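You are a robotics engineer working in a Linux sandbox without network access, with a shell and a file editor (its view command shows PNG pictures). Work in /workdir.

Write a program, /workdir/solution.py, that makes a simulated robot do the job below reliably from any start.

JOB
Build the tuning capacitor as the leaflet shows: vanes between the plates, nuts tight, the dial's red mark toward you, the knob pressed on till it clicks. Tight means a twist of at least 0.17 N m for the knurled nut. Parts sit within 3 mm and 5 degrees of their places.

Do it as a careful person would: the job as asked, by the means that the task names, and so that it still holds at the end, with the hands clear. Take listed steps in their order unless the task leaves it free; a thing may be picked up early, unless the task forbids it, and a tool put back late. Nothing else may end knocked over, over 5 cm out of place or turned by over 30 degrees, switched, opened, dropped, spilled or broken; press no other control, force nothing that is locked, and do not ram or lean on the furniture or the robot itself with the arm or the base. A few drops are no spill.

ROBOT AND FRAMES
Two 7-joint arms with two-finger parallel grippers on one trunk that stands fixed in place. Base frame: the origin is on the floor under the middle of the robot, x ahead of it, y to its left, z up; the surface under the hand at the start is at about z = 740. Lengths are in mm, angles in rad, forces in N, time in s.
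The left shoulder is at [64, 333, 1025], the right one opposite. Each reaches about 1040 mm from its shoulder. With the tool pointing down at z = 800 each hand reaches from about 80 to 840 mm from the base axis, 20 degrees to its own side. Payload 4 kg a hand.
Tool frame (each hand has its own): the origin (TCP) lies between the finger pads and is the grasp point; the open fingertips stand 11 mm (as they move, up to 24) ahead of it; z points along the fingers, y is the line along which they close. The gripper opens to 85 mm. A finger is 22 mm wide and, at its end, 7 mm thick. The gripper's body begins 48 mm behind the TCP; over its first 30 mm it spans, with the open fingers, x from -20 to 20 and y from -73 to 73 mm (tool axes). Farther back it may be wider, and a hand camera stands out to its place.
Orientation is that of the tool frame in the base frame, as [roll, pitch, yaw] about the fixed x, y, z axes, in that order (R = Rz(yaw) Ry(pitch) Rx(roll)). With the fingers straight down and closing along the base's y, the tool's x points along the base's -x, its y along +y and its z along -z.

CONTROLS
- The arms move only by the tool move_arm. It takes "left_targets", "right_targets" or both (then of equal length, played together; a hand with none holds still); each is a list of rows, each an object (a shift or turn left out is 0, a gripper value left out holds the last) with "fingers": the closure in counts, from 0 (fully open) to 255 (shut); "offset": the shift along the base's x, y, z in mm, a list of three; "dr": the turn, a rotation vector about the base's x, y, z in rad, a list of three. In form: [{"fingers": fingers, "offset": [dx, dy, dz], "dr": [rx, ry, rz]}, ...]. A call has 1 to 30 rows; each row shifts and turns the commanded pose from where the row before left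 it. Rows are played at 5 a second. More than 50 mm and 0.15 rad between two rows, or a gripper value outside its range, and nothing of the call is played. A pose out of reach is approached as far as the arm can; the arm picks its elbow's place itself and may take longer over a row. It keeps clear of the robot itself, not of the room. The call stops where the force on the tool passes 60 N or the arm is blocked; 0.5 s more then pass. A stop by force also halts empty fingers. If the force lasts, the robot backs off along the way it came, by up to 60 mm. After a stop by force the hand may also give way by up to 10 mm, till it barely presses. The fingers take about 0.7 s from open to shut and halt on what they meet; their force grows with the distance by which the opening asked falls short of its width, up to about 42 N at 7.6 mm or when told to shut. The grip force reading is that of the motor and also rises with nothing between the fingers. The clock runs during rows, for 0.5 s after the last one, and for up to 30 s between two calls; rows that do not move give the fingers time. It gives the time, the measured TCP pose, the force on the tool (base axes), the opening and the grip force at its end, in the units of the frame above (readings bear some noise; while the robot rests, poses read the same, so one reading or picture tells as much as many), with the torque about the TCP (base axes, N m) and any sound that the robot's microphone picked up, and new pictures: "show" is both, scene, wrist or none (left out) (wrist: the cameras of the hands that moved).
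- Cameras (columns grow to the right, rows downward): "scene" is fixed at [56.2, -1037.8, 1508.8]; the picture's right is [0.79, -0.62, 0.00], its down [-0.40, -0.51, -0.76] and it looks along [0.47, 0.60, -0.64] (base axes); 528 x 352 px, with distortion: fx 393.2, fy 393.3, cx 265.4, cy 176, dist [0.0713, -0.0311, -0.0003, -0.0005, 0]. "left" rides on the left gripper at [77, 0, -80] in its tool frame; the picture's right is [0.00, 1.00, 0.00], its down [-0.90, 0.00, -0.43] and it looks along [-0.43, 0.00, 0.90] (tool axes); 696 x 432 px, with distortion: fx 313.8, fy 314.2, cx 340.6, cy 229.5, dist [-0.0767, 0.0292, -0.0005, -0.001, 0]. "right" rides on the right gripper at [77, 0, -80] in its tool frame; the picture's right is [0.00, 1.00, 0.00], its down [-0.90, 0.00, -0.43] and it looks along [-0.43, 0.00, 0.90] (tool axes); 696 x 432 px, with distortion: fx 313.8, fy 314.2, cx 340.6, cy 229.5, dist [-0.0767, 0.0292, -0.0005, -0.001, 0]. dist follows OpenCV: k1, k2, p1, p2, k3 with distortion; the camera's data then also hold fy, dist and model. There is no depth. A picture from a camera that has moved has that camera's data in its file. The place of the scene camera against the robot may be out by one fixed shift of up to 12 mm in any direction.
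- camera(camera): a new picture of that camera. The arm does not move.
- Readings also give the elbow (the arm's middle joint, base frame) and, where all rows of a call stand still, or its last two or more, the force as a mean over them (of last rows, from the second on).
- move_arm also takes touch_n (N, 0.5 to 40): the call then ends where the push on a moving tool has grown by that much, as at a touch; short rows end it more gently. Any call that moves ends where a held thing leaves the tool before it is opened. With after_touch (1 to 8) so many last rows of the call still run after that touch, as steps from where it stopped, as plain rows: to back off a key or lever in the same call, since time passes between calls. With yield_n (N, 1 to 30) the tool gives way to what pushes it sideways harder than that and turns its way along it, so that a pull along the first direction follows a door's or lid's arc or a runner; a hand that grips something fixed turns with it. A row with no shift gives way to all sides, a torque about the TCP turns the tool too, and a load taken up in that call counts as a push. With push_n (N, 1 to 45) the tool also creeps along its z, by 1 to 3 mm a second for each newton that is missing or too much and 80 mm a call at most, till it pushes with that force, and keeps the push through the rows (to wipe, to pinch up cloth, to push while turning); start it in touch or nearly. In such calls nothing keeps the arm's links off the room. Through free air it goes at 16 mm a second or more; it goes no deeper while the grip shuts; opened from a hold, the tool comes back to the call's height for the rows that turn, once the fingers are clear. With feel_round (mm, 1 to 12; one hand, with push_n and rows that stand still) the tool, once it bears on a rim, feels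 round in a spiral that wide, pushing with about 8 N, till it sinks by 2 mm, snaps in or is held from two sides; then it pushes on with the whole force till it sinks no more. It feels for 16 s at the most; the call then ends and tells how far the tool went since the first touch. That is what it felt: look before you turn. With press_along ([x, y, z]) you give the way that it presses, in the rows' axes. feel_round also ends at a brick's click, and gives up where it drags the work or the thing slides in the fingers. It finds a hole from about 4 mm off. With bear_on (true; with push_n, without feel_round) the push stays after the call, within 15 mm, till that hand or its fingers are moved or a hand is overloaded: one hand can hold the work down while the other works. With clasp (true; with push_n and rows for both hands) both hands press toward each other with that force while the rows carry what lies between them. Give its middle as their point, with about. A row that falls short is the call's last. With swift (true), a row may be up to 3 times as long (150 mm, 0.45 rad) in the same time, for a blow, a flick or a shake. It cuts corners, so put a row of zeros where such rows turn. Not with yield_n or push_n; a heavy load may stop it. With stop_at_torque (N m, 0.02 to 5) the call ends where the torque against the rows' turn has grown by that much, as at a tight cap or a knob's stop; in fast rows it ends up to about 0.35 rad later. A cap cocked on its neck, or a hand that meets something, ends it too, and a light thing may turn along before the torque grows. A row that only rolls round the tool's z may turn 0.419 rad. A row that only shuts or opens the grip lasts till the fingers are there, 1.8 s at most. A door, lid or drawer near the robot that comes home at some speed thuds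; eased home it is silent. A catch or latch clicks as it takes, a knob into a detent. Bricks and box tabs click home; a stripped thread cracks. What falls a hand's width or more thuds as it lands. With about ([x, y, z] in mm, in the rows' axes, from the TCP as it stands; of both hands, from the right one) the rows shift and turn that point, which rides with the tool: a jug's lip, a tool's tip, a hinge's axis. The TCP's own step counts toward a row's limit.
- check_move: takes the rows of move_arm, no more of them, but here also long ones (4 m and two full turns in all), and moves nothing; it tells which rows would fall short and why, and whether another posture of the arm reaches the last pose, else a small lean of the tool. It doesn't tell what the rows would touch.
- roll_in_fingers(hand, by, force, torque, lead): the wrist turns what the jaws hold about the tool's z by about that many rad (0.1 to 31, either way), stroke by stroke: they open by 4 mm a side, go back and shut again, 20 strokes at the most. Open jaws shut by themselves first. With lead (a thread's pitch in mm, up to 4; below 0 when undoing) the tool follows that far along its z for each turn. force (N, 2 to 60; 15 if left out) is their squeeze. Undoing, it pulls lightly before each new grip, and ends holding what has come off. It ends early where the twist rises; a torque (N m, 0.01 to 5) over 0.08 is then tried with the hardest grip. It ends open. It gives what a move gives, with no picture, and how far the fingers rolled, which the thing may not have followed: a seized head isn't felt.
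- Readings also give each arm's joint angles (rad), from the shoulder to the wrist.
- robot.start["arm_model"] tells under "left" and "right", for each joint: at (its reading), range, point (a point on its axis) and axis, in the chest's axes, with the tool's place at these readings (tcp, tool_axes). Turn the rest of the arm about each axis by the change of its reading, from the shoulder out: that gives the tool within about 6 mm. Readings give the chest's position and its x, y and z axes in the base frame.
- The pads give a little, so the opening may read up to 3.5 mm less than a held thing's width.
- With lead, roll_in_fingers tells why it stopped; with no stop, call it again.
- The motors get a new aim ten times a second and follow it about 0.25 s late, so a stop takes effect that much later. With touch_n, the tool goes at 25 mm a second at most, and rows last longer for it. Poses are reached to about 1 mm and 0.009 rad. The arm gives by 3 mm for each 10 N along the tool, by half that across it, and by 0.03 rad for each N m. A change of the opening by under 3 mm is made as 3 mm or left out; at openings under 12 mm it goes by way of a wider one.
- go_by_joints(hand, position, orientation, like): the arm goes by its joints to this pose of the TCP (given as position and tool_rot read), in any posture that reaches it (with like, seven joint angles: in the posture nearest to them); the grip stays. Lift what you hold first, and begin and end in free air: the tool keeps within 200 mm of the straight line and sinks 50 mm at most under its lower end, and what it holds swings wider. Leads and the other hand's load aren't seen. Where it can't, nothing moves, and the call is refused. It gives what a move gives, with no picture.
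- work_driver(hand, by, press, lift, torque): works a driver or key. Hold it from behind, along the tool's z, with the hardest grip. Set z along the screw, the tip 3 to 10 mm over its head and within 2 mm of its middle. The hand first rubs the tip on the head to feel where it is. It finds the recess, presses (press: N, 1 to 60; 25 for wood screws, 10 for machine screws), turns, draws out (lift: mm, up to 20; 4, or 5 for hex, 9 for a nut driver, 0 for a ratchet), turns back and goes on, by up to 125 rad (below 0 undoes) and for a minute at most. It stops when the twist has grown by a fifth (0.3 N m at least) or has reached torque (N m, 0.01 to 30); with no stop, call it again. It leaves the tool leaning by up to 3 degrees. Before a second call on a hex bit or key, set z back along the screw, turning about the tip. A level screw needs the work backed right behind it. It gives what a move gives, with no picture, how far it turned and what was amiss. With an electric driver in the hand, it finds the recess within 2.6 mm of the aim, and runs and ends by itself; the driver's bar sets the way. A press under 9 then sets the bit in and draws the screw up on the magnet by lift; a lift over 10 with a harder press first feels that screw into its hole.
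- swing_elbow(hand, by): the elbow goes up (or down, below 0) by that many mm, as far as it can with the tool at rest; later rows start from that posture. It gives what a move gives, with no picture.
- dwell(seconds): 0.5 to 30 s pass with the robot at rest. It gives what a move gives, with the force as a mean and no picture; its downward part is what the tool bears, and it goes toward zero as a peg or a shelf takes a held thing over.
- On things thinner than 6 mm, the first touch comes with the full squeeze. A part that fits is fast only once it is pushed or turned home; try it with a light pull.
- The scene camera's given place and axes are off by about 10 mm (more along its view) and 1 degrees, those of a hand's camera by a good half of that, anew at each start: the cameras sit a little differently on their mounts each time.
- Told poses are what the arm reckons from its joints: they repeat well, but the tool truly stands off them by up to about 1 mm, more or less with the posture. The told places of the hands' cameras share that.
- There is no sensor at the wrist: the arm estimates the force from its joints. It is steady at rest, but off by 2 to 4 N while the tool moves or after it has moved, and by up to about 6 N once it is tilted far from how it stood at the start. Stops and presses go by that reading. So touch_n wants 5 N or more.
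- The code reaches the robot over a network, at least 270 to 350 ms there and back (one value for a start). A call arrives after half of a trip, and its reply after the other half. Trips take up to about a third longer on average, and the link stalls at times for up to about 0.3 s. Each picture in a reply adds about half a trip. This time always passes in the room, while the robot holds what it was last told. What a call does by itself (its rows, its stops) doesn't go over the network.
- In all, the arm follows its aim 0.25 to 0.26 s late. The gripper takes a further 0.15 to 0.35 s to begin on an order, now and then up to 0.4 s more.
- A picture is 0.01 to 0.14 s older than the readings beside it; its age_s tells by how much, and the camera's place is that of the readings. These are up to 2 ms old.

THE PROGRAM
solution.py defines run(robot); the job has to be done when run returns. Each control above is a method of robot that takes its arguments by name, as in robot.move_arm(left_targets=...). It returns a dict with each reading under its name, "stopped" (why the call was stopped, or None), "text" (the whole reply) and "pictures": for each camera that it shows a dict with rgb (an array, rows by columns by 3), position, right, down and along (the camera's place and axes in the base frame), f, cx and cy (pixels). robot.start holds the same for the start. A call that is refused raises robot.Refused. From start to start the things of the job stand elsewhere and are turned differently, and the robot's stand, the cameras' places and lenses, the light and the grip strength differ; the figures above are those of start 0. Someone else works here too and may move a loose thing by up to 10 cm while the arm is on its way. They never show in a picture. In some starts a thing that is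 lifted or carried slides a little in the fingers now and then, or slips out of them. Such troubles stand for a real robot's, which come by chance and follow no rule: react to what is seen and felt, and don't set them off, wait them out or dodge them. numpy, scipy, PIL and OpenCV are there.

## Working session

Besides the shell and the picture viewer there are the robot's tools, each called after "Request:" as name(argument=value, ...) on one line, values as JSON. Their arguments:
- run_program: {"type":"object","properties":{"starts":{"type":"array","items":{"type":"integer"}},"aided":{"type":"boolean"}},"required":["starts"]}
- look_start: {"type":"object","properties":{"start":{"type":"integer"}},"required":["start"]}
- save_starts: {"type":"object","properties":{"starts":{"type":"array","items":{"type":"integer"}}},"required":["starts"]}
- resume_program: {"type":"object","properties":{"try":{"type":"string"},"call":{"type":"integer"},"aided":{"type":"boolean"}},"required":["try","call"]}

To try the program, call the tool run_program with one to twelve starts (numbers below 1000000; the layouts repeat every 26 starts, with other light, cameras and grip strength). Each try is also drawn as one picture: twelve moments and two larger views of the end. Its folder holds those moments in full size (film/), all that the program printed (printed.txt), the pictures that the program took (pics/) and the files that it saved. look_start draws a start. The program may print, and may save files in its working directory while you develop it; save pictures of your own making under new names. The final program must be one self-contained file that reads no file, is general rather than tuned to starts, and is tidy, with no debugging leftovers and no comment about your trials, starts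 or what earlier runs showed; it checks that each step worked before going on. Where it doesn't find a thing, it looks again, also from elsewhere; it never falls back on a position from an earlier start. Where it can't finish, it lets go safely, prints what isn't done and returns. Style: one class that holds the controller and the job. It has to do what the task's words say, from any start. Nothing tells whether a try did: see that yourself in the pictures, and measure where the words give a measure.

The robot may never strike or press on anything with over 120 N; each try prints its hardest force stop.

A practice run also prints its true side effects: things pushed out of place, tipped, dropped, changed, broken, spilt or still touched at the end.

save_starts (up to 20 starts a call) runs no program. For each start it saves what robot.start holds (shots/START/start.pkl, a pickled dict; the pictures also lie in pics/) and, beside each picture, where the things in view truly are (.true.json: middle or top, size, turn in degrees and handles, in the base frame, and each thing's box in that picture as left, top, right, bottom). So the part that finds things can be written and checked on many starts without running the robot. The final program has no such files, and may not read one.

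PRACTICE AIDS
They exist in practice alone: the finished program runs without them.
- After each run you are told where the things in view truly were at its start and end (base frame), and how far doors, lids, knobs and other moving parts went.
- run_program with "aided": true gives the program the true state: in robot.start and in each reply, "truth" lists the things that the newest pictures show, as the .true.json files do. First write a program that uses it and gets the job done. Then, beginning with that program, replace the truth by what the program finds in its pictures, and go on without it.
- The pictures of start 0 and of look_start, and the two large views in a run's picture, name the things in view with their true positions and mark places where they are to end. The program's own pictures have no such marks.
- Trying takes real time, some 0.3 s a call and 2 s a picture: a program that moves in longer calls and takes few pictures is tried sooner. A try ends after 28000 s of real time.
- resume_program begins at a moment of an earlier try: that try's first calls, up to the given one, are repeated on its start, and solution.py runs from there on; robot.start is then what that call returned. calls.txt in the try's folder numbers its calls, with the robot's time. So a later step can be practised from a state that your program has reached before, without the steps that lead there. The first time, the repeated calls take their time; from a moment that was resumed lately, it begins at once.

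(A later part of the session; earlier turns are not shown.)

```bash
cd /workdir && wc -l src/*.py && cat src/00_head.py src/05_init.py src/10_geom.py
```

```text
   67 src/00_head.py
   27 src/05_init.py
   99 src/10_geom.py
  164 src/20_vision.py
  160 src/30_detect.py
  108 src/40_move.py
  109 src/50_survey.py
  280 src/60_pick.py
  142 src/70_fit.py
   86 src/80_job.py
 1242 total
"""Builds the tuning capacitor on its jig with the right arm and its hand camera.

Lengths are in mm, angles in rad, poses are 4x4 matrices.  A part's frame has its origin on its
underside and, once the part is fitted, the axes of the jig: x away from the robot, z up.
"""
from types import SimpleNamespace

import cv2
import numpy as np
from scipy.spatial import cKDTree
from scipy.spatial.transform import Rotation

# A shape is a stack of layers (bottom, top, solids, cut-outs).  Each solid or cut-out is a
# rounded box (x, y, half length, half width, corner radius), so (x, y, 0, 0, r) is a disc.
SHAPES = {
    "plate": [(0, 8, [(0, 37, 0, 0, 6.9), (0, -37, 0, 0, 6.9)], [(0, 37, 0, 0, 3), (0, -37, 0, 0, 3)]),
              (8, 9, [(0, 0, 18, 45, 0)], [(-18, 0, 0, 0, 12), (0, 37, 0, 0, 3), (0, -37, 0, 0, 3)])],
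    "vane": [(0, 1.2, [(0, 0, 0, 0, 27)], [(-20, 0, 20, 40, 0)]),
             (0, 8.5, [(0, 0, 0, 0, 8.8)], [(0, 0, 3.7, 3.7, 0)])],
    "bridge": [(0, 6, [(0, 37, 0, 0, 6), (0, -37, 0, 0, 6)], [(0, 37, 0, 0, 3), (0, -37, 0, 0, 3)]),
               (6, 11, [(1, 0, 11, 46, 0), (-18, 0, 11, 12, 0)],
                [(-18, 0, 0, 0, 5.5), (0, 37, 0, 0, 3), (0, -37, 0, 0, 3)])],
    "nut": [(0, 6, [(0, 0, 0, 0, 7)], [(0, 0, 0, 0, 2.6)]), (6, 15.4, [(0, 0, 0, 0, 11.75)], [(0, 0, 0, 0, 2.6)])],
    "dial": [(0, 1.6, [(0, 0, 0, 0, 21.9)], []),
             (1.6, 8.6, [(0, 0, 0, 0, 8.85)], [(0, 0, 3.65, 3.65, 0)])],
    "knob": [(0, 2, [(0, 0, 0, 0, 15.5)], []), (2, 17.7, [(0, 0, 0, 0, 13.7)], []),
             (17.7, 18.5, [(0, 0, 0, 0, 11.4)], [])],
    "jig": [(0, 10, [(7, 0, 39.8, 53.8, 1)], []), (10, 15.7, [(12, 0, 24.8, 45.8, 1)], []),
            (15.7, 28, [(0, 0, 0, 0, 7.8)], []),
            (15.7, 91, [(18, 37, 0, 0, 2.4), (18, -37, 0, 0, 2.4)], []),
            (28, 90, [(0, 0, 3.4, 3.4, 0)], []), (90, 103, [(0, 0, 0, 0, 3.05)], [])],
}
# Flat templates for the first search: height, half size, gap to the bench round it, turns in degrees.
TEMPLATES = {"plate": (9, 58, 1.5, range(0, 360, 8)), "vane": (2, 36, 1.5, range(0, 360, 8)),
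             "bridge": (11, 58, 1.5, range(0, 360, 8)), "nut": (16, 26, 3, [0]), "dial": (2, 30, 1.5, [0]),
             "knob": (9, 30, 5, [0]), "jig": (12, 80, 5, range(-40, 41, 5))}
COUNTS = {"plate": 6, "vane": 5, "bridge": 1, "nut": 2, "dial": 1, "knob": 1}
ROUND = ("nut", "knob")
# Where the fingers take a part: x, y, the fingertips' height, and the part's width there.
GRIPS = {"plate": (0, 26, 2, 36), "vane": (0, 0, 2.4, 18), "bridge": (-8.5, 0, 2, 41),
         "nut": (0, 0, 3, 24), "dial": (0, 0, 2.8, 18), "knob": (0, 0, 3.2, 28)}
# The same for a part that has fallen over.
UPSET_GRIPS = {"plate": (0, 37, 2.7, 14), "vane": (0, 0, 2.5, 54), "bridge": (0, 37, 6.5, 13),
               "nut": (0, 0, 2.2, 24), "dial": (0, 0, 2.5, 44), "knob": (0, 0, 2.5, 28)}
# To tip such a part over, the hand takes it leaning one way and lets it go leaning the other.
# How far past the grip the fingertips' low corner then stands, and the two leans.
TIPPING = {"plate": (3, 0.77, 1.08), "vane": (3.5, 0.77, 1.2), "bridge": (1, 0.77, 1.2),
           "nut": (4.5, 0.72, 0.78), "dial": (3.5, 0.77, 1.2), "knob": (7, 0.72, 0.78)}
# The height of a part's underside in the jig's frame when it first meets a post or the shaft.
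ENTRY = {"plate": 91, "vane": 103, "bridge": 97, "nut": 91, "dial": 103, "knob": 103}
# The same height to which it is then lowered, and that under which it is safely on.
THREADED = {"plate": (82.5, 85), "vane": (82.5, 85), "bridge": (82.5, 85),
            "nut": (84, 88), "dial": (82.5, 85), "knob": (92, 95)}
# The leaflet's steps: each part with its seat in the jig's frame.
STEPS = ([("vane", (0, 0, 23.5 + 4.5 * layer)) if layer % 2 else ("plate", (18, 0, 16 + 4.5 * layer))
          for layer in range(11)]
         + [("bridge", (18, 0, 70)), ("nut", (18, -37, 81)), ("nut", (18, 37, 81)),
            ("dial", (0, 0, 81)), ("knob", (0, 0, 90.5))])
# The gripper's body, its camera, the box opposite and the wrist, as (low corner, high corner) in the tool frame.
BODY = [((-40, -40, -300), (40, 40, -85)), ((40, -24, -130), (100, 24, -74)),
        ((-55, -20, -130), (-28, 20, -74)), ((-58, -58, -400), (58, 58, -220))]
DOWN = np.diag([-1.0, 1.0, -1.0, 1.0])  # the tool pointing down with its camera toward the robot
SHOULDER = (60, -333, 0)                # from the chest
WRIST, REACH = 309, 728                 # from the TCP back to the wrist; from the shoulder out to it
CRUISE = 152                            # the TCP's height over the bench that clears the jig


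class Builder:
    """The controller and the job."""

    def __init__(self, robot):
        self.robot = robot
        self.read(robot.start)
        self.aim = self.tool.copy()
        self.shoulder = np.add(robot.start["chest position"], SHOULDER)
        self.told_mount = np.linalg.inv(self.tool) @ self.camera_pose(robot.start["pictures"]["right"])
        self.mount = self.told_mount.copy()
        self.outlines = {kind: [self.outline(solids, cuts) for _, _, solids, cuts in layers]
                         for kind, layers in SHAPES.items()}
        self.bench = 740.0
        self.jig = None
        self.carried = None
        self.loose = []
        self.fitted = []
        self.upset = set()
        self.surveyed = False
        self.clutter = self.standing = np.empty((0, 3))
        self.bare = None
        self.heap = None
        self.random = np.random.default_rng(0)

    def note(self, *words):
        pass

    # ------------------------------------------------------------------ geometry

    @staticmethod
    def pose(position=(0, 0, 0), turn=(0, 0, 0)):
        """The pose with this position and this rotation vector."""
        matrix = np.eye(4)
        matrix[:3, :3] = cv2.Rodrigues(np.array(turn, float))[0]
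        matrix[:3, 3] = position
        return matrix

    @staticmethod
    def apply(pose, points):
        return np.asarray(points, float) @ pose[:3, :3].T + pose[:3, 3]

    @staticmethod
    def heading(pose):
        return np.arctan2(-pose[0, 1], pose[1, 1])

    @staticmethod
    def distance(solids, cuts, points):
        """Signed distance of points from a layer's outline, negative within the material."""
        def nearest(boxes):
            best = np.full(points.shape[:-1], np.inf)
            for x, y, half_x, half_y, radius in boxes:
                dx, dy = abs(points[..., 0] - x) - half_x, abs(points[..., 1] - y) - half_y
                outside = np.hypot(np.maximum(dx, 0), np.maximum(dy, 0))
                best = np.minimum(best, outside + np.minimum(np.maximum(dx, dy), 0) - radius)
            return best
        return np.maximum(nearest(solids), -nearest(cuts))

    def outline(self, solids, cuts):
        """Evenly spaced points round a layer, their outward normals, and which belong to cut-outs."""
        rows = []
        for sign, boxes in ((1, solids), (-1, cuts)):
            for x, y, half_x, half_y, radius in boxes:
                if half_x == 0:
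                    angles = np.linspace(0, 2 * np.pi, max(20, int(4 * radius)), endpoint=False)
                    rows += [(x + radius * np.cos(a), y + radius * np.sin(a),
                              sign * np.cos(a), sign * np.sin(a), sign < 0) for a in angles]
                    continue
                for side in (-1, 1):
                    for t in np.linspace(1.2 - half_y, half_y - 1.2, max(5, int(half_y))):
                        rows.append((x + side * (half_x + radius), y + t, sign * side, 0, sign < 0))
                    for t in np.linspace(1.2 - half_x, half_x - 1.2, max(5, int(half_x))):
                        rows.append((x + t, y + side * (half_y + radius), 0, sign * side, sign < 0))
        rows = np.array(rows, float)
        points, normals = rows[:, :2], rows[:, 2:4]
        keep = ((self.distance(solids, cuts, points + 0.6 * normals) > 0.5)
                & (self.distance(solids, cuts, points - 0.6 * normals) < -0.5))
        return points[keep], normals[keep], rows[keep, 4] > 0

    def surface(self, kind, pose):
        """Points all over the tops and undersides of a shape's layers."""
        square, points = self.grid((0, 0), 60, 0, 3.0).reshape(-1, 3)[:, :2], []
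        for (bottom, top, solids, cuts), (rim, _, _) in zip(SHAPES[kind], self.outlines[kind]):
            flat = np.vstack([rim, square[self.distance(solids, cuts, square) < 0]])
            points += [np.column_stack([flat, np.full(len(flat), level)]) for level in (bottom, top)]
        return self.apply(pose, np.vstack(points))

    @staticmethod
    def quarters(pose):
        """0 for a part that is upright, 1 for one on its side, 2 for one upside down."""
        return int(pose[2, 2] < 0.5) + int(pose[2, 2] < -0.5)

    def rest(self, kind, quarters):
        """The pose of a part, overturned by so many quarter turns, against the place on which it lies."""
        if quarters == 1:
            return self.pose((-np.mean(SHAPES[kind][1][:2]), 0, GRIPS[kind][3] / 2), (0, np.pi / 2, 0))
        return self.pose((0, 0, SHAPES[kind][-1][1]), (np.pi, 0, 0)) if quarters else np.eye(4)

    def place(self, kind, pose):
        """The place on which a part lies.  It slopes if the part leans on something."""
        return pose @ np.linalg.inv(self.rest(kind, self.quarters(pose)))

    def level(self, pose):
        """The level place on the bench under a pose."""
        return self.pose((*pose[:2, 3], self.bench), (0, 0, self.heading(pose)))

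    @staticmethod
    def tip_length(opening):
        """How far the fingertips stand ahead of the TCP at this opening."""
        return float(np.interp(opening, (0, 18, 35, 52, 70, 85), (24.2, 24.2, 23.2, 20.9, 16.6, 11)))

    def gripper_boxes(self, opening):
        """The fingers, their links and the palm as boxes (low corner, high corner) in the tool frame."""
        tip, half = self.tip_length(opening), opening / 2
        finger = [(11, half, half + 7, 0, 6), (11, half, half + 13, 6, 37), (14, half, half + 30, 37, 50),
                  (18, half - 4, min(half + 39, 73), 50, 66), (20, 0, min(half + 54, 73), 66, 100)]
        boxes = []
        for half_x, inner, outer, low, high in finger:
            boxes.append(((-half_x, inner, tip - high), (half_x, outer, tip - low)))
            boxes.append(((-half_x, -outer, tip - high), (half_x, -inner, tip - low)))
        return np.array(boxes, float)

    def lowest(self, tool, opening):
        """The height of the hand's lowest corner."""
        corners = np.vstack([self.gripper_boxes(opening), BODY]) * tool[2, :3]
        return tool[2, 3] + corners.min(1).sum(1).min()
```

```bash
cd /workdir && cat src/60_pick.py
```

```text
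    # ------------------------------------------------------------------ picking

    def obstacles(self, but=None):
        things = self.assembly() + [(part.kind, part.pose) for part in self.loose if part is not but]
        return np.vstack([self.clutter] + [self.surface(kind, pose) for kind, pose in things])

    def clearance(self, tool, opening, points):
        """How near the hand comes to these points on its way down to a pose."""
        local = self.apply(np.linalg.inv(tool), points)
        local = local[np.hypot(local[:, 0], local[:, 1]) < 125, None]
        low, high = np.vstack([self.gripper_boxes(opening), BODY]).transpose(1, 0, 2)
        return float(np.maximum((local - high).max(-1), (low - local)[..., :2].max(-1)).min(initial=50))

    def symmetric(self, part):
        """Whether a part looks the same however it is turned on the bench."""
        return (part.kind, self.quarters(part.pose)) in (("nut", 0), ("nut", 2), ("knob", 0), ("knob", 2), ("dial", 2))

    def grasp(self, part, points, any_way=False):
        """The best pose of the tool for taking a part, with its clearance, lean and merit.

        Unless any way will do, the fingers close along an upright part's x, so that they pass the posts later.
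        """
        quarters, options = self.quarters(part.pose), []
        x, y, tip, width = (UPSET_GRIPS if quarters else GRIPS)[part.kind]
        if self.symmetric(part):
            ways = [(spin, 1, 0 if quarters else 90) for spin in range(0, 360, 10)]
        elif quarters:
            ways = [(0, side, yaw) for side in (1, -1) for yaw in (0, 180)]
        else:
            turns = (0,) if x or y else range(-90, 90, 10) if any_way else range(-20, 21, 10)
            ways = [(0, side, 90 * side + turn) for side in (1, -1) for turn in turns]
        for spin, side, yaw in ways:
            place = self.place(part.kind, part.pose) @ self.pose(turn=(0, 0, np.radians(spin)))
            square = place @ self.upright((x, side * y, tip + self.tip_length(width)), np.radians(yaw))
            wrist = self.coordinates(square)[3] - self.azimuth(square)
            tool = self.reachable(square, self.tip_length(width))
            tool = self.shifted(tool, max(0, tip - self.lowest(np.linalg.inv(place) @ tool, width + 9),
                                          self.bench + 1.2 - self.lowest(tool, width + 9)))
            room = self.clearance(tool, width + 9, points)
            merit = (min(room, 7) - 80 * abs(tool[:3, 1] @ place[:3, 2]) - 0.02 * abs(yaw % 180 - 90)
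                     - 0.1 * (side < 0) - 0.1 * abs(np.cos(wrist)))
            if 0.5 < wrist < 2 * np.pi - 0.5:
                options.append(SimpleNamespace(part=part, pose=place @ self.rest(part.kind, quarters), tool=tool,
                                               width=width, room=room, lean=np.hypot(*tool[:2, 2]), merit=merit))
        return max(options, key=lambda option: option.merit)

    def plan(self, part):
        """The grasp for fitting a part, or else one that will do for bringing it to a better place."""
        points = self.obstacles(part)
        grasp, other = self.grasp(part, points), self.grasp(part, points, any_way=True)
        fit = grasp.lean < 0.015 and grasp.room > -2 and not self.quarters(part.pose)
        grasp.direct, other.direct = True, False
        return grasp if fit and (grasp.room > 1.5 or other.room < grasp.room + 1) else other

    def choose(self, kind):
        """The grasp of the part to take next: upright, with room round it, and near the jig before the stack grows."""
        return max((self.plan(part) for part in self.loose if part.kind == kind), default=None,
                   key=lambda grasp: min(grasp.room, 4) - 5 * self.quarters(grasp.pose)
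                   - np.linalg.norm((grasp.pose - self.jig)[:2, 3]) / 100)

    def hover(self, grasp):
        """Goes above a grasp with the fingers open for it, higher if there is little room.  Tells whether it got there."""
        return self.travel(self.shifted(grasp.tool, 45 if grasp.room > 0 else 75), opening=grasp.width + 9)

    def stands_over(self, grasp):
        return np.linalg.norm((grasp.tool - self.aim)[:2, 3]) < 20 and grasp.tool[:3, 0] @ self.aim[:3, 0] > 0.85

    def look_again(self, part):
        """The part as it lies now, or None if it is gone.  Also notes the parts round it afresh."""
        view = self.look()
        found = [self.identify(view, part.kind, self.level(self.place(part.kind, part.pose)))]
        found = self.distinct(filter(None, found + self.parts_in(view, part.pose[:2, 3], 120)))
        others = [other for other in self.loose if other is not part]
        self.loose = found + [other for other in others if self.apart(other, found)]
        if len(self.loose) <= len(others):
            self.heap = self.surface(part.kind, part.pose)
            self.clutter = np.vstack([self.clutter, self.heap])
        return next((other for other in found if other.kind == part.kind
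                     and np.linalg.norm((other.pose - part.pose)[:2, 3]) < 25), None)

    def approach(self, grasp):
        """Goes above a part and looks again.  Gives the grasp for it as it lies now, or None if it is gone."""
        for _ in range(2):
            part = self.look_again(grasp.part) if self.hover(grasp) else None
            self.note("approach", grasp.part.kind, grasp.part.pose, part and part.pose, part and part.score, grasp.room, grasp.lean, len(self.loose))
            if part is None:
                return None
            grasp = self.plan(part)
            if self.stands_over(grasp):
                break
        return grasp

    def take(self, grasp):
        """Grips a part, notes its pose in the tool frame and lifts it a little.  Tells whether it has it."""
        part, grasp.held = grasp.part, None
        if grasp.room < -2 or not (self.stands_over(grasp) or self.hover(grasp)):
            return False
        wary = {"touch_n": 8, "step": 5} if grasp.room < 3 else {}
        if (self.move(self.reachable(grasp.tool @ self.pose((0, 0, -26))), opening=grasp.width + 9, **wary)
                and self.move(grasp.tool @ self.pose((0, 0, -8)), step=5, touch_n=8)
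                and self.move(grasp.tool, step=3, touch_n=8)):
            grasp.held = np.linalg.inv(self.tool) @ grasp.pose
            self.fingers(0)
        self.note("take", part.kind, grasp.held, self.opening, np.linalg.inv(grasp.tool) @ self.tool)
        if grasp.held is not None and self.holds(grasp):
            self.carried = grasp
            self.loose = [other for other in self.loose if other is not part]
        else:
            self.fingers(grasp.width + 9)
        self.move(self.reachable(self.shifted(self.aim, 25)), step=10)
        return self.carried is not None

    def free_place(self, part):
        """A place within easy reach with bare bench round it, as near to the part as may be."""
        places = self.grid(self.jig[:2, 3], 400, self.bench, 20.0).reshape(-1, 3)
        places = places[abs(np.linalg.norm((places - self.shoulder)[:, :2], axis=1) - 510) < 150]
        room = cKDTree(self.obstacles(part)[:, :2]).query(places[:, :2])[0]
        room = np.minimum(room, np.linalg.norm(places - self.jig[:3, 3], axis=1) - 80)
        best = places[np.argmax(np.minimum(room, 70) - np.linalg.norm(places - part.pose[:3, 3], axis=1) / 20)]
        return self.pose(best, (0, 0, self.heading(part.pose)))

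    def set_down(self):
        """Puts the carried part on a free place of the bench, an overturned one where it can be tipped."""
        grasp, part = self.carried, self.carried.part
        quarters, part.pose = self.quarters(grasp.pose), self.tool @ grasp.held
        place = self.tipping_place(part) if quarters else self.free_place(part)
        part.pose = place @ self.rest(part.kind, quarters)
        tool = part.pose @ np.linalg.inv(grasp.held)
        if self.travel(self.shifted(tool, 60)):
            self.move(self.shifted(tool, 0.3), step=3, touch_n=12)
        self.note("set down", part.kind, place, np.linalg.inv(tool) @ self.tool)
        self.let_go(grasp.width)
        self.rise(70)
        self.loose.append(part)

    def pull_out(self, kind, heap):
        """Grips whatever lies at these points and lays it on a free place, where it can be made out."""
        points, middle, options = self.obstacles(), heap.mean(0), []
        points = points[np.linalg.norm((points - middle)[:, :2], axis=1) < 250]
        for spot in self.random.choice(heap, 600):
            position, opening = (*spot[:2], self.bench + 3 + self.tip_length(0)), self.random.uniform(45, 70)
            tool = self.reachable(self.upright(position, self.azimuth(self.pose(spot)) + self.random.uniform(0.7, 5.6)))
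            room = self.clearance(self.shifted(tool, -7), opening, points)
            options.append((min(room, 5) - np.linalg.norm((spot - middle)[:2]) / 8, tool, opening))
        merit, tool, opening = max(options, key=lambda option: option[0])
        if self.travel(self.shifted(tool, 90), opening=opening):
            self.move(tool, step=5, touch_n=8)
        if self.tool[2, 3] < tool[2, 3] + 20:
            self.fingers(0)
        self.note("pull out", middle, merit, opening, np.linalg.inv(tool) @ self.tool, self.opening)
        if 2 < self.opening < opening - 3:
            part = SimpleNamespace(kind=kind, pose=self.level(self.tool))
            self.carried = SimpleNamespace(part=part, pose=part.pose, width=self.opening,
                                           held=np.linalg.inv(self.tool) @ part.pose)
            self.rise(70, step=5)
            self.set_down()
        self.rise(CRUISE)
        self.upset.add(kind)

    def relocate(self, grasp):
        """Brings a part to a better place, by pulling it out if it cannot be gripped as planned."""
        if self.take(grasp):
            self.set_down()
        else:
            self.pull_out(grasp.part.kind, self.surface(grasp.part.kind, grasp.part.pose))
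            self.survey()

    def make_room(self):
        """Moves aside any part that the finished stack would keep the fingers from."""
        stack = np.vstack([self.surface(kind, self.jig @ self.pose(seat)) for kind, seat in STEPS[:11]])
        for _ in range(4):
            hemmed = [part for part in self.loose if self.grasp(part, stack).room < 3
                      and (part.kind not in ("plate", "vane") or part.pose[2, 2] < 0.99)]
            if not hemmed:
                return
            grasp = self.approach(self.plan(hemmed[0]))
            if grasp:
                self.relocate(grasp)

    def pick(self, kind):
        """Takes a part of this kind, upright and gripped as it is to be fitted."""
        surveys = misses = 0
        for _ in range(24):
            grasp = self.choose(kind)
            if grasp is None:
                surveys += 1
                if surveys > 5:
                    break
                if surveys > 1 and self.heap is not None:
                    self.pull_out(kind, self.heap)
                self.survey()
                continue
            grasp = self.approach(grasp)
            if grasp is None or (self.quarters(grasp.pose) and self.tip_over(grasp.part)):
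                continue
            if not grasp.direct or misses == 2:
                self.relocate(grasp)
                misses = 0
            elif self.take(grasp):
                return grasp
            else:
                misses += 1
        raise RuntimeError(f"no {kind} could be found and picked up")

    # ------------------------------------------------------------------ righting parts that have fallen over

    def columns(self, but):
        """The obstacles, thinned out and filled in down to the bench, with what stands on it taken to be tall."""
        tops = np.vstack([self.obstacles(but), self.standing + (0, 0, 45)])
        tops = tops[np.linalg.norm((tops - self.shoulder)[:, :2], axis=1) < 800]
        tops[:, 2] = np.minimum(tops[:, 2], self.bench + 250)
        tops = tops[np.argsort(-tops[:, 2])]
        tops = tops[np.unique(np.round(tops[:, :2] / 7), axis=0, return_index=True)[1]]
        points = np.vstack([tops - (0, 0, depth) for depth in range(0, 250, 14)])
        return points[points[:, 2] > self.bench]

    def tipping(self, part, place, points):
        """The grasp that tips an overturned part on this place toward upright, and the pose for letting it go."""
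        kind, (_, y, tip, width), (lead, forth, back) = part.kind, UPSET_GRIPS[part.kind], TIPPING[part.kind]
        pose = place @ self.rest(kind, self.quarters(part.pose))
        frame = place @ self.pose(turn=(0, 0, np.pi * (kind in ("plate", "vane"))))
        turn = frame @ self.pose(turn=(0, -forth - back, 0)) @ np.linalg.inv(frame)
        landing = place if kind in ROUND else self.pose(-18 * frame[:3, 0]) @ place @ self.pose(turn=(0, 0, np.pi))
        near = points[np.linalg.norm(points[:, :2] - place[:2, 3], axis=1) < 110]
        bare = min(self.footprint(kind, where, near).min(initial=50) for where in (place, landing)) - 5
        options = []
        for side in {y, -y}:
            tool = (frame @ self.pose((lead, side, tip), (0, forth, 0)) @ self.upright((0, 0, 0), np.pi)
                    @ self.pose((-11, 0, -self.tip_length(width))))
            low = min(self.surface(kind, turn @ pose)[:, 2].min(), self.lowest(turn @ tool, width) - 1.5)
            leave = self.shifted(turn @ tool, self.bench - low)
            away = self.pose(-40 * frame[:3, 0]) @ leave
            out = (tool[:3, 3] - self.shoulder)[:2]
            easy = 350 < np.linalg.norm(out) < 590 and abs(out @ frame[:2, 0]) < 0.45 * np.linalg.norm(out)
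            room = -np.inf
            if easy and bare > 0:
                room = min(bare, *(self.clearance(hand, width + 9, points) for hand in (tool, leave, away)))
            options.append(SimpleNamespace(part=part, pose=pose, tool=tool, width=width, room=room,
                                           leave=leave, away=away, landing=landing))
        return max(options, key=lambda option: option.room)

    def crosswise(self, position):
        """Places at a position whose x lies about across the arm's reach."""
        azimuth = self.azimuth(self.pose(position))
        return [self.pose(position, (0, 0, azimuth + np.radians(yaw))) for yaw in (90, 270, 105, 255, 75, 285)]

    def tipping_place(self, part):
        """The nearest place with room for tipping a part, or else the roomiest."""
        points, best = self.columns(part), (-np.inf, self.free_place(part))
        spots = self.grid(self.jig[:2, 3], 420, self.bench, 30.0).reshape(-1, 3)
        spots = spots[(abs(np.linalg.norm((spots - self.shoulder)[:, :2], axis=1) - 470) < 90)
                      & (cKDTree(points[:, :2]).query(spots[:, :2])[0] > 45)]
        for spot in sorted(spots, key=lambda spot: np.linalg.norm(spot - part.pose[:3, 3])):
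            for place in self.crosswise(spot):
                best = max(best, (self.tipping(part, place, points).room, place), key=lambda option: option[0])
            if best[0] > 12:
                break
        self.note("tipping place", *best)
        return best[1]

    def tip_over(self, part):
        """Tips an overturned part toward upright where it lies.  Tells whether there was room to try."""
        place, points = self.place(part.kind, part.pose), self.columns(part)
        places = self.crosswise(self.level(place)[:3, 3]) if self.symmetric(part) else [self.level(place)]
        grasp = max((self.tipping(part, where, points) for where in places), key=lambda option: min(option.room, 12))
        self.note("tip over", part.kind, self.quarters(part.pose), place, grasp.room)
        if grasp.room < 3 or place[2, 2] < 0.995 or place[2, 3] > self.bench + 3:
            return False
        if self.take(grasp):
            self.move(self.shifted(grasp.tool, 70), self.shifted(grasp.leave, 70), self.shifted(grasp.leave, 20))
            self.move(grasp.leave, step=2, touch_n=8)
            self.note("tipped", np.linalg.inv(grasp.leave) @ self.tool, self.reply["right_joint angles"], self.reply["right_elbow"])
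            self.let_go(grasp.width + 2)
            if part.kind not in ROUND:
                self.move(self.pose((grasp.away - grasp.leave)[:3, 3]) @ self.aim, step=4)
            part.pose = grasp.landing @ self.rest(part.kind, self.quarters(part.pose) - 1 if part.kind in ROUND else 0)
            self.loose.append(part)
        self.rise(CRUISE)
        return True
```

```bash
cd /workdir && cat src/40_move.py src/50_survey.py src/70_fit.py src/80_job.py
```

```text
    # ------------------------------------------------------------------ moving

    def read(self, reply):
        self.reply = reply
        self.opening = reply["right_gripper_width"]
        self.tool = self.pose(reply["right_position"],
                              Rotation.from_euler("xyz", reply["right_tool_rot"]).as_rotvec())

    def look(self):
        self.play([{}], show="wrist")
        return self.make_view(self.reply["pictures"]["right"])

    def upright(self, position, yaw, lean=(0, 0)):
        """A pose of the tool pointing down, turned about the vertical and then leaned."""
        return self.pose(position, (*lean, 0)) @ self.pose(turn=(0, 0, yaw)) @ DOWN

    def azimuth(self, pose):
        return np.arctan2(pose[1, 3] - self.shoulder[1], pose[0, 3] - self.shoulder[0])

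    def coordinates(self, pose, wrist=0.0):
        """A tool pose as position, yaw and lean, with the yaw that the last joint reaches near this angle."""
        axis = np.cross((0, 0, -1), pose[:3, 2])
        lean = axis / np.sinc(np.arccos(min(1.0, -pose[2, 2])) / np.pi)
        lowest = self.azimuth(pose) + wrist
        yaw = lowest + (self.heading(self.pose(turn=-lean) @ pose) - lowest) % (2 * np.pi)
        return np.r_[pose[:3, 3], yaw, lean[:2]]

    def overreach(self, pose):
        return np.linalg.norm(self.apply(pose, (0, 0, -WRIST)) - self.shoulder) - REACH

    def reachable(self, pose, pivot=0.0):
        """The pose, leaned outward about a point pivot ahead of the TCP as far as the arm needs to reach it."""
        azimuth, point = self.azimuth(pose), self.apply(pose, (0, 0, pivot))
        step = self.pose(point, 0.01 * np.array([np.sin(azimuth), -np.cos(azimuth), 0])) @ self.pose(-point)
        for _ in range(60):
            if self.overreach(pose) > 0:
                pose = step @ pose
        return pose

    def shifted(self, pose, up):
        return self.pose((0, 0, up)) @ pose

    def play(self, rows, **options):
        """Plays rows.  Tells whether they ran to their end; raises LookupError if the carried part is gone."""
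        for first in range(0, len(rows), 30):
            self.read(self.robot.move_arm(right_targets=rows[first:first + 30], **options))
            if self.reply["stopped"]:
                self.aim = self.tool.copy()
                break
        if self.carried and ("left the tool" in (self.reply["stopped"] or "") or not self.holds(self.carried)):
            self.upset.add(self.carried.part.kind)
            self.carried, self.surveyed = None, False
            raise LookupError("the part slipped out of the fingers")
        return not self.reply["stopped"]

    def move(self, *targets, step=40, opening=None, free=True, **options):
        """Goes through poses along straight lines.  Tells whether it got to the last one.

        In free air the readings also correct what is known of the pose that the arm aims at.
        """
        here = self.coordinates(self.aim, self.reply["right_joint angles"][6])
        last, rows = self.aim, []
        for target in targets:
            way = self.coordinates(target) - here
            turn = abs(way[3]) + np.linalg.norm(way[4:])
            count = int(np.ceil(max(np.linalg.norm(way[:3]) / step, turn / min(0.14, step / 100), 1)))
            for point in np.linspace(here, here + way, count + 1)[1:]:
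                pose = self.upright(point[:3], point[3], point[4:])
                rows.append({"offset": (pose - last)[:3, 3].tolist(),
                             "dr": Rotation.from_matrix(pose[:3, :3] @ last[:3, :3].T).as_rotvec().tolist()})
                last = pose
            here = here + way
        if opening is not None:
            rows[0]["fingers"] = self.closure(opening)
        self.aim = last
        if not self.play(rows, **options):
            return False
        if free:
            error = np.linalg.inv(self.aim) @ self.tool
            shift, turn = error[:3, 3], Rotation.from_matrix(error[:3, :3]).as_rotvec()
            scatter = np.linalg.norm(shift) < 1.3 and np.linalg.norm(turn) < 0.03
            self.aim = self.aim @ self.pose(0.4 * shift, 0.6 * turn) if scatter else self.tool.copy()
        return True

    def travel(self, target, **options):
        """Goes up, across above the jig's height, and down to a pose."""
        ends = [self.reachable(self.shifted(pose, max(0, self.bench + CRUISE - pose[2, 3])))
                for pose in (self.aim, target)]
        return self.move(*ends, self.reachable(target), **options)

    @staticmethod
    def closure(opening):
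        return int(round(np.interp(opening, (0, 18.4, 28.1, 35.1, 52.2, 85), (255, 200, 170, 150, 100, 0))))

    def fingers(self, opening):
        self.play([{"fingers": self.closure(opening)}, {}, {}])

    def holds(self, grasp):
        return abs(self.opening - grasp.width) < 3.6

    def rise(self, height, step=15):
        """Goes straight up to this height of the TCP over the bench."""
        self.move(self.reachable(self.shifted(self.aim, max(0, self.bench + height - self.aim[2, 3]))), step=step)

    def let_go(self, width):
        self.carried = None
        self.fingers(width + 7)

    # ------------------------------------------------------------------ getting to know the bench

    def viewpoint(self, centre, yaw, span, lean=(0, 0)):
        """The tool pose that has a point in the middle of the picture, span away from the camera."""
        pose = self.upright((0, 0, 0), np.radians(yaw), np.radians(lean))
        pose[:3, 3] = centre - self.apply(pose @ self.mount, (0, 0, span))
        return pose

    def jig_in(self, view, centre, half):
        """The jig's pose as one picture shows it, or None."""
        for guess in self.candidates(view, "jig", centre, half)[:3]:
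            pose, quality = self.fit(view, "jig", guess, (5, 5, 5, 0.015, 0.015, 0.1))
            if quality > 0.4:
                return pose
        return None

    def find_jig(self):
        view = self.look()
        for side in (0, -150, 150, -300, 300, None):
            self.jig = self.jig_in(view, view.tool[:2, 3] + (100, 0), 300)
            if self.jig is not None or side is None:
                return self.jig is not None
            self.travel(self.upright(self.shoulder * (1, 1, 0) + (400, side - 100, self.bench + 280), np.pi / 2))
            view = self.look()

    def calibrate(self):
        """Looks at the jig from all round and finds both its pose and how the camera sits on the hand."""
        views, poses = [], []
        for yaw, span, lean in ((20, 330, (0, 0)), (90, 250, (0, 0)), (90, 290, (-24, 0)), (100, 290, (18, 0)),
                                (180, 270, (0, 0)), (270, 250, (0, 0)), (270, 290, (24, 0)), (260, 290, (-18, 0))):
            self.travel(self.viewpoint(self.apply(self.jig, (8, 0, 15)), yaw, span, lean), opening=85)
            view = self.look()
            pose = self.jig_in(view, self.jig[:2, 3], 40)
            if pose is not None:
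                views.append(view)
                poses.append(pose)
        return len(views) >= 5 and self.adjust(views, poses)

    def adjust(self, views, poses):
        """Fits the jig's pose and the camera's mount to all pictures at once.  Tells whether they agree."""
        level = self.pose((*np.mean(poses, 0)[:2, 3], self.bench), (0, 0, self.heading(np.mean(poses, 0))))

        def unpack(values):
            return level @ self.pose(values[:3], (0, 0, values[3])), self.told_mount @ self.pose(values[4:7], values[7:])

        def errors(values):
            jig, mount = unpack(values)
            return (np.concatenate([self.edge_errors(edges, jig, mount) for edges in found]),
                    np.concatenate([edges.weight for edges in found]) / 30)

        values = np.zeros(10)
        for reach, scale in ((2, 20), (3, 1), (2, 0.5)):
            found = [self.find_edges(view, pose, self.model_edges(view, "jig", pose), reach)
                     for view, pose in zip(views, poses)]
            values = self.solve(errors, (20, 20, 5, 0.1, 8, 8, 8, 0.03, 0.03, 0.03), values, scale)
            self.jig, self.mount = unpack(values)
            poses = [self.jig] * len(views)
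        self.bench = self.jig[2, 3]
        error, weight = errors(values)
        self.note("calibrated", len(views), values, self.jig, np.median(abs(error[weight > 0.01])))
        return np.median(abs(error[weight > 0.01])) < 0.6

    def missing(self):
        kinds = [part.kind for part in self.loose + self.fitted]
        return [kind for kind, count in COUNTS.items() if kinds.count(kind) < count]

    def survey(self):
        """Finds the loose parts round the jig, and whatever else stands on the bench."""
        self.loose, views = [], []
        stations = [(90, 0, 140), (90, 0, -30), (90, 0, -200), (90, 0, -370), (270, -20, -170), (270, -20, 60),
                    (270, -20, 290), (90, -140, 100), (90, -140, -100), (90, -140, -300)]
        for yaw, ahead, side in stations:
            station = self.upright((0, 0, 0), np.radians(yaw))
            station[:3, 3] = self.jig[:3, 3] + (ahead, side, 300) - self.apply(station, self.mount[:3, 3])
            self.travel(station, opening=85)
            views.append(self.look())
            centre = self.apply(views[-1].tool @ self.mount, (0, 0, 330))
            self.loose = self.distinct(self.loose + self.parts_in(views[-1], centre, 280))
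            if len(views) >= 4 and not self.missing():
                break
        self.upset.update(self.missing())
        self.map_clutter(views)
        self.surveyed = True
        self.note("survey", len(views), self.missing(), len(self.loose), [(p.kind, self.quarters(p.pose), p.score, self.place(p.kind, p.pose)) for p in self.loose if p.pose[2, 2] < 0.999 or p.pose[2, 3] > self.bench + 2])

    def map_clutter(self, views):
        """Takes what is neither bench nor part to rise from its edge as steeply as the leaflet does.

        The largest patch of it that was bare bench while all parts were accounted for is noted as a heap.
        """
        def morph(mask, operation, size):
            return cv2.morphologyEx(mask.astype(np.uint8), operation, np.ones((size, size), np.uint8))

        points = self.grid(self.jig[:2, 3], 520, self.bench, 4.0)
        seen = [self.in_sight(view, points, 4) for view in views]
        covered = np.all([(self.colours(view, points)[0] > 0.5) | ~shown for view, shown in zip(views, seen)], 0)
        for kind, pose in [("jig", self.jig)] + [(part.kind, part.pose) for part in self.loose]:
            covered &= self.footprint(kind, self.place(kind, pose), points) > 6
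        solid = morph(morph(covered, cv2.MORPH_OPEN, 4), cv2.MORPH_CLOSE, 15)
        if self.bare is None and not self.missing():
            self.bare = ((cv2.distanceTransform(1 - solid, cv2.DIST_L2, 5) > 4)
                         & (np.linalg.norm(points - self.jig[:3, 3], axis=2) < 420))
        if self.bare is not None:
            count, labels, stats, _ = cv2.connectedComponentsWithStats(morph(covered & self.bare, cv2.MORPH_OPEN, 3))
            self.heap = points[labels == 1 + stats[1:, cv2.CC_STAT_AREA].argmax()] if count > 1 else None
        on_bench = np.any(seen, 0) & (points[..., 0] > np.percentile(points[solid == 0][:, 0], 1) + 100)
        points[..., 2] += 6 + 2.1 * 4 * cv2.distanceTransform(solid, cv2.DIST_L2, 5)
        self.clutter, self.standing = points[solid > 0], points[(solid > 0) & on_bench]
        self.note("heap", None if self.heap is None else (len(self.heap), self.heap.mean(0)))
    # ------------------------------------------------------------------ fitting the parts

    def in_hand(self, view, kind, held):
        """The held part's pose in the tool frame as a picture shows it, or None if it has slid in the fingers."""
        turn = 0.06 * (kind == "vane")
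        spread = (1, 1, 1, 0.06, 0.04, 0.02) if kind in ("plate", "bridge") else (1, 1, 0.15, 0.01, 0.01, turn)
        pose, quality = self.fit(view, kind, view.tool @ held, spread, self.assembly()[:1])
        seen = np.linalg.inv(view.tool) @ pose
        self.note("in hand", kind, quality, np.linalg.inv(held) @ seen)
        return seen if quality > 0.47 and np.linalg.norm((seen - held)[:2, 3]) < 1.8 else None

    def jig_behind(self, view, kind, held):
        """The jig's pose as this picture shows it, past the held part and the stack."""
        covers = self.assembly()[1:] + [(kind, view.tool @ held)]
        pose, quality = self.fit(view, "jig", self.jig, (0.3, 0.3, 0, 0, 0, 0.002), covers, reaches=(2.5, 2))
        self.note("jig", quality, np.linalg.inv(self.jig) @ pose)
        return pose if quality > 0.4 else self.jig

    def height(self, held):
        return (self.tool @ held)[2, 3] - self.bench

    def circle(self, radius):
        """Bears down lightly and goes round in a small spiral, so that a caught hole finds its post."""
        turns = np.arange(1, 25)
        radii = radius * np.minimum(np.minimum(turns / 12 + 0.2, 1), (24 - turns) / 2)
        offsets = np.column_stack([radii * np.cos(0.85 * turns), radii * np.sin(0.85 * turns), -0.7 - turns / 24])
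        self.move(*(self.pose(offset) @ self.aim for offset in offsets), free=False)

    def lower(self, held, goal, enough, step, touch, radii):
        """Lowers the held part toward a height, easing it past what it catches on.  Tells whether it got low enough."""
        for radius in (*radii, None):
            self.move(self.shifted(self.aim, self.bench + goal - (self.aim @ held)[2, 3]),
                      step=step, touch_n=touch, free=False)
            self.note("lowered", np.linalg.inv(self.jig) @ self.tool @ held)
            if self.height(held) < enough or radius is None:
                break
            self.circle(radius)
            self.aim[2, 3] = self.tool[2, 3]
        return self.height(held) < enough

    def thread(self, kind, held, seat, wary):
        """Sets the held part on its post or shaft.  Gives its pose in the tool frame, or None.

        It is looked at beside the jig, above it and once it is on; if wary, a part that has slid is given up.
        """
        def over(jig, gap):
            return jig @ self.pose((*seat[:2], ENTRY[kind] + gap)) @ np.linalg.inv(held)

        def check():
            view = self.look()
            seen = self.in_hand(view, kind, held)
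            return view, held if seen is None and not wary else seen

        way = (self.tool - over(self.jig, 0))[:3, 3] * (1, 1, 0)
        self.travel(self.pose(110 * way / np.linalg.norm(way)) @ over(self.jig, 15))
        held = check()[1]
        if held is None:
            return None
        self.travel(over(self.jig, 15))
        for _ in range(2):
            self.move(over(self.jig, 8), step=20)
            view, held = check()
            if held is None:
                return None
            jig = self.jig_behind(view, kind, held)
            self.move(over(jig, 5), step=5)
            self.move(over(jig, 1.5), step=3)
            self.note("aligned", np.linalg.inv(over(jig, 1.5)) @ self.tool)
            if self.lower(held, *THREADED[kind], 1.5, 6, (0.9, 1.4, 2)) and check()[1] is not None:
                self.move(self.pose((*(self.tool - self.aim)[:2, 3], 0)) @ self.aim, free=False)
                return held
            self.move(self.shifted(self.aim, ENTRY[kind] + 6 - self.height(held)), step=5)
        return None

    def slide_down(self, kind, held, seat):
        """Lowers a threaded part as near to its seat as the stack lets the fingers and the jig the palm go."""
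        gap, lowest_tool = (5, 48) if kind == "plate" else (1, 59)
        goal = max(seat[2] + gap, lowest_tool - held[2, 3])
        self.carried = None
        self.lower(held, goal, goal + 2, 4, 12, (0.6, 0.9))
        self.let_go(GRIPS[kind][3])
        self.rise(145)
        return True

    def roll(self, axis, angle, torque):
        """Turns a nut and brings the open fingers back round it.  Tells whether the twist rose to the torque."""
        self.carried = None
        self.read(self.robot.roll_in_fingers(hand="right", by=angle, force=30, torque=torque, lead=0.8))
        tight = "rose to" in (self.reply["stopped"] or "")
        self.aim = self.tool.copy()
        self.move(self.upright((*axis, self.bench + 109), self.heading(self.tool)), step=3, opening=36, free=False)
        return tight

    def screw_down(self, kind, held, seat):
        """Runs a nut down its thread, tightens it, and gives it what more the grip can."""
        axis = self.tool[:2, 3]
        tight = any(self.roll(axis, 7.8, torque) for torque in [0.22] * 8 + [0.19] * 2)
        if tight:
            self.roll(axis, 1.5, 0.3)
        self.rise(145)
        return tight

    def press_home(self, kind, held, seat):
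        """Presses on the knob with the shut fingertips, harder each time, until it clicks."""
        above = self.jig @ self.upright((0, 0, 141), np.pi / 2)
        self.let_go(GRIPS[kind][3])
        self.rise(145)
        self.fingers(0)
        for force in (26, 34, 44):
            self.move(above, step=5)
            self.move(self.shifted(above, -8), step=1.5, touch_n=6, free=False)
            self.play([{}] * 12, push_n=force)
            self.note("pressed", force, self.tool[2, 3] - self.bench, self.reply["right_contact_force"])
            self.aim, clicked = self.tool.copy(), bool(self.reply.get("heard"))
            if clicked:
                break
        self.move(self.shifted(above, 20), step=10)
        self.fingers(50)
        return clicked

    def on_jig(self, kind, seat):
        """The pose of a part that sits on its post or shaft, at its seat or above it, or None."""
        spread = (0.5, 0.5, 2, 0.03, 0.03, 0 if kind in ROUND else 0.05)
        for yaw in (None, 90, 270):
            if yaw is not None:
                self.travel(self.viewpoint(self.apply(self.jig, seat), yaw, 230), opening=85)
            view = self.look()
            for height in np.arange(seat[2], ENTRY[kind] + 1, 4.5):
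                place = self.jig @ self.pose((*seat[:2], height))
                pose, quality = self.fit(view, kind, place, spread, self.assembly(), reaches=(3, 2, 2))
                self.note("seated", kind, quality, np.linalg.inv(place) @ pose, height - seat[2], yaw)
                if quality > 0.45 and np.linalg.norm((pose - place)[:2, 3]) < 2.5 and -4.5 < (pose - place)[2, 3] < 3:
                    return pose
        return None

    def regrip(self, kind, pose, held):
        """Shuts the fingers again on a part that sits on the jig."""
        tool = self.level(pose) @ self.pose((0, 0, pose[2, 3] - self.bench)) @ np.linalg.inv(held)
        tool = self.shifted(tool, max(0, self.bench + 59 - tool[2, 3]))
        self.travel(self.shifted(tool, max(0, self.bench + 135 - tool[2, 3])), opening=GRIPS[kind][3] + 7)
        self.move(tool, step=4, touch_n=8)
        self.fingers(0)

    # ------------------------------------------------------------------ the job

    def bring(self, kind, seat):
        """Fetches a part and sets it on its post or shaft.  Gives its pose in the tool frame.

        One that will not go on is put back and taken afresh, and one that is lost is looked for.
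        """
        for attempt in range(8):
            grasp = None
            try:
                if not self.surveyed:
                    self.survey()
                    self.make_room()
                grasp = self.pick(kind)
                held = self.thread(kind, grasp.held, seat, wary=attempt < 4)
                if held is not None:
                    return held
                self.note("PUT BACK", kind)
                self.upset.add(kind)
                self.rise(CRUISE + 50)
                self.set_down()
            except LookupError as trouble:
                self.note("LOST", trouble)
                if grasp and np.linalg.norm((self.tool - self.jig)[:2, 3]) < 60:
                    self.let_go(grasp.width)
                    self.rise(CRUISE)
                    pose = self.on_jig(kind, seat)
                    if pose is not None:
                        self.regrip(kind, pose, grasp.held)
                        return grasp.held
        raise RuntimeError(f"the {kind} would not go on")

    def fit_part(self, kind, seat):
        """Does one of the leaflet's steps and checks that the part is home."""
        finish = {"nut": self.screw_down, "knob": self.press_home}.get(kind, self.slide_down)
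        held = self.bring(kind, seat)
        for _ in range(4):
            done = finish(kind, held, seat)
            pose = self.on_jig(kind, seat)
            if pose is None:
                self.note("NOT ON JIG", kind)
                self.upset.add(kind)
                self.survey()
                if kind in self.missing():
                    break
                held = self.bring(kind, seat)
            elif done and pose[2, 3] < self.bench + seat[2] + 3:
                self.fitted.append(SimpleNamespace(kind=kind, pose=self.jig @ self.pose(seat)))
                return
            else:
                self.note("REGRIP", kind, done)
                self.regrip(kind, pose, held)
        raise RuntimeError(f"the {kind} is not home")

    def build(self):
        self.robot.move_arm(left_targets=[{"offset": [0, 36, 0]}] * 5)
        if not (self.find_jig() and self.calibrate()):
            raise RuntimeError("the jig was not found")
        for kind, seat in STEPS:
            self.fit_part(kind, seat)

    def withdraw(self):
        """Lays down whatever the hand still carries and takes the hand clear of the work."""
        self.aim = self.tool.copy()
        try:
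            if self.carried:
                self.rise(CRUISE + 50)
                self.set_down()
        except LookupError:
            print("The part fell while it was being laid down.")
        self.let_go(self.opening)
        self.rise(CRUISE + 80)

    def work(self):
        try:
            self.build()
            print("The capacitor is built.")
        except (RuntimeError, self.robot.Refused) as trouble:
            left = ", ".join(kind for kind, _ in STEPS[len(self.fitted):])
            print(f"Not finished: {trouble}. Still to be fitted: {left}.")
        self.withdraw()


def run(robot):
    Builder(robot).work()
```

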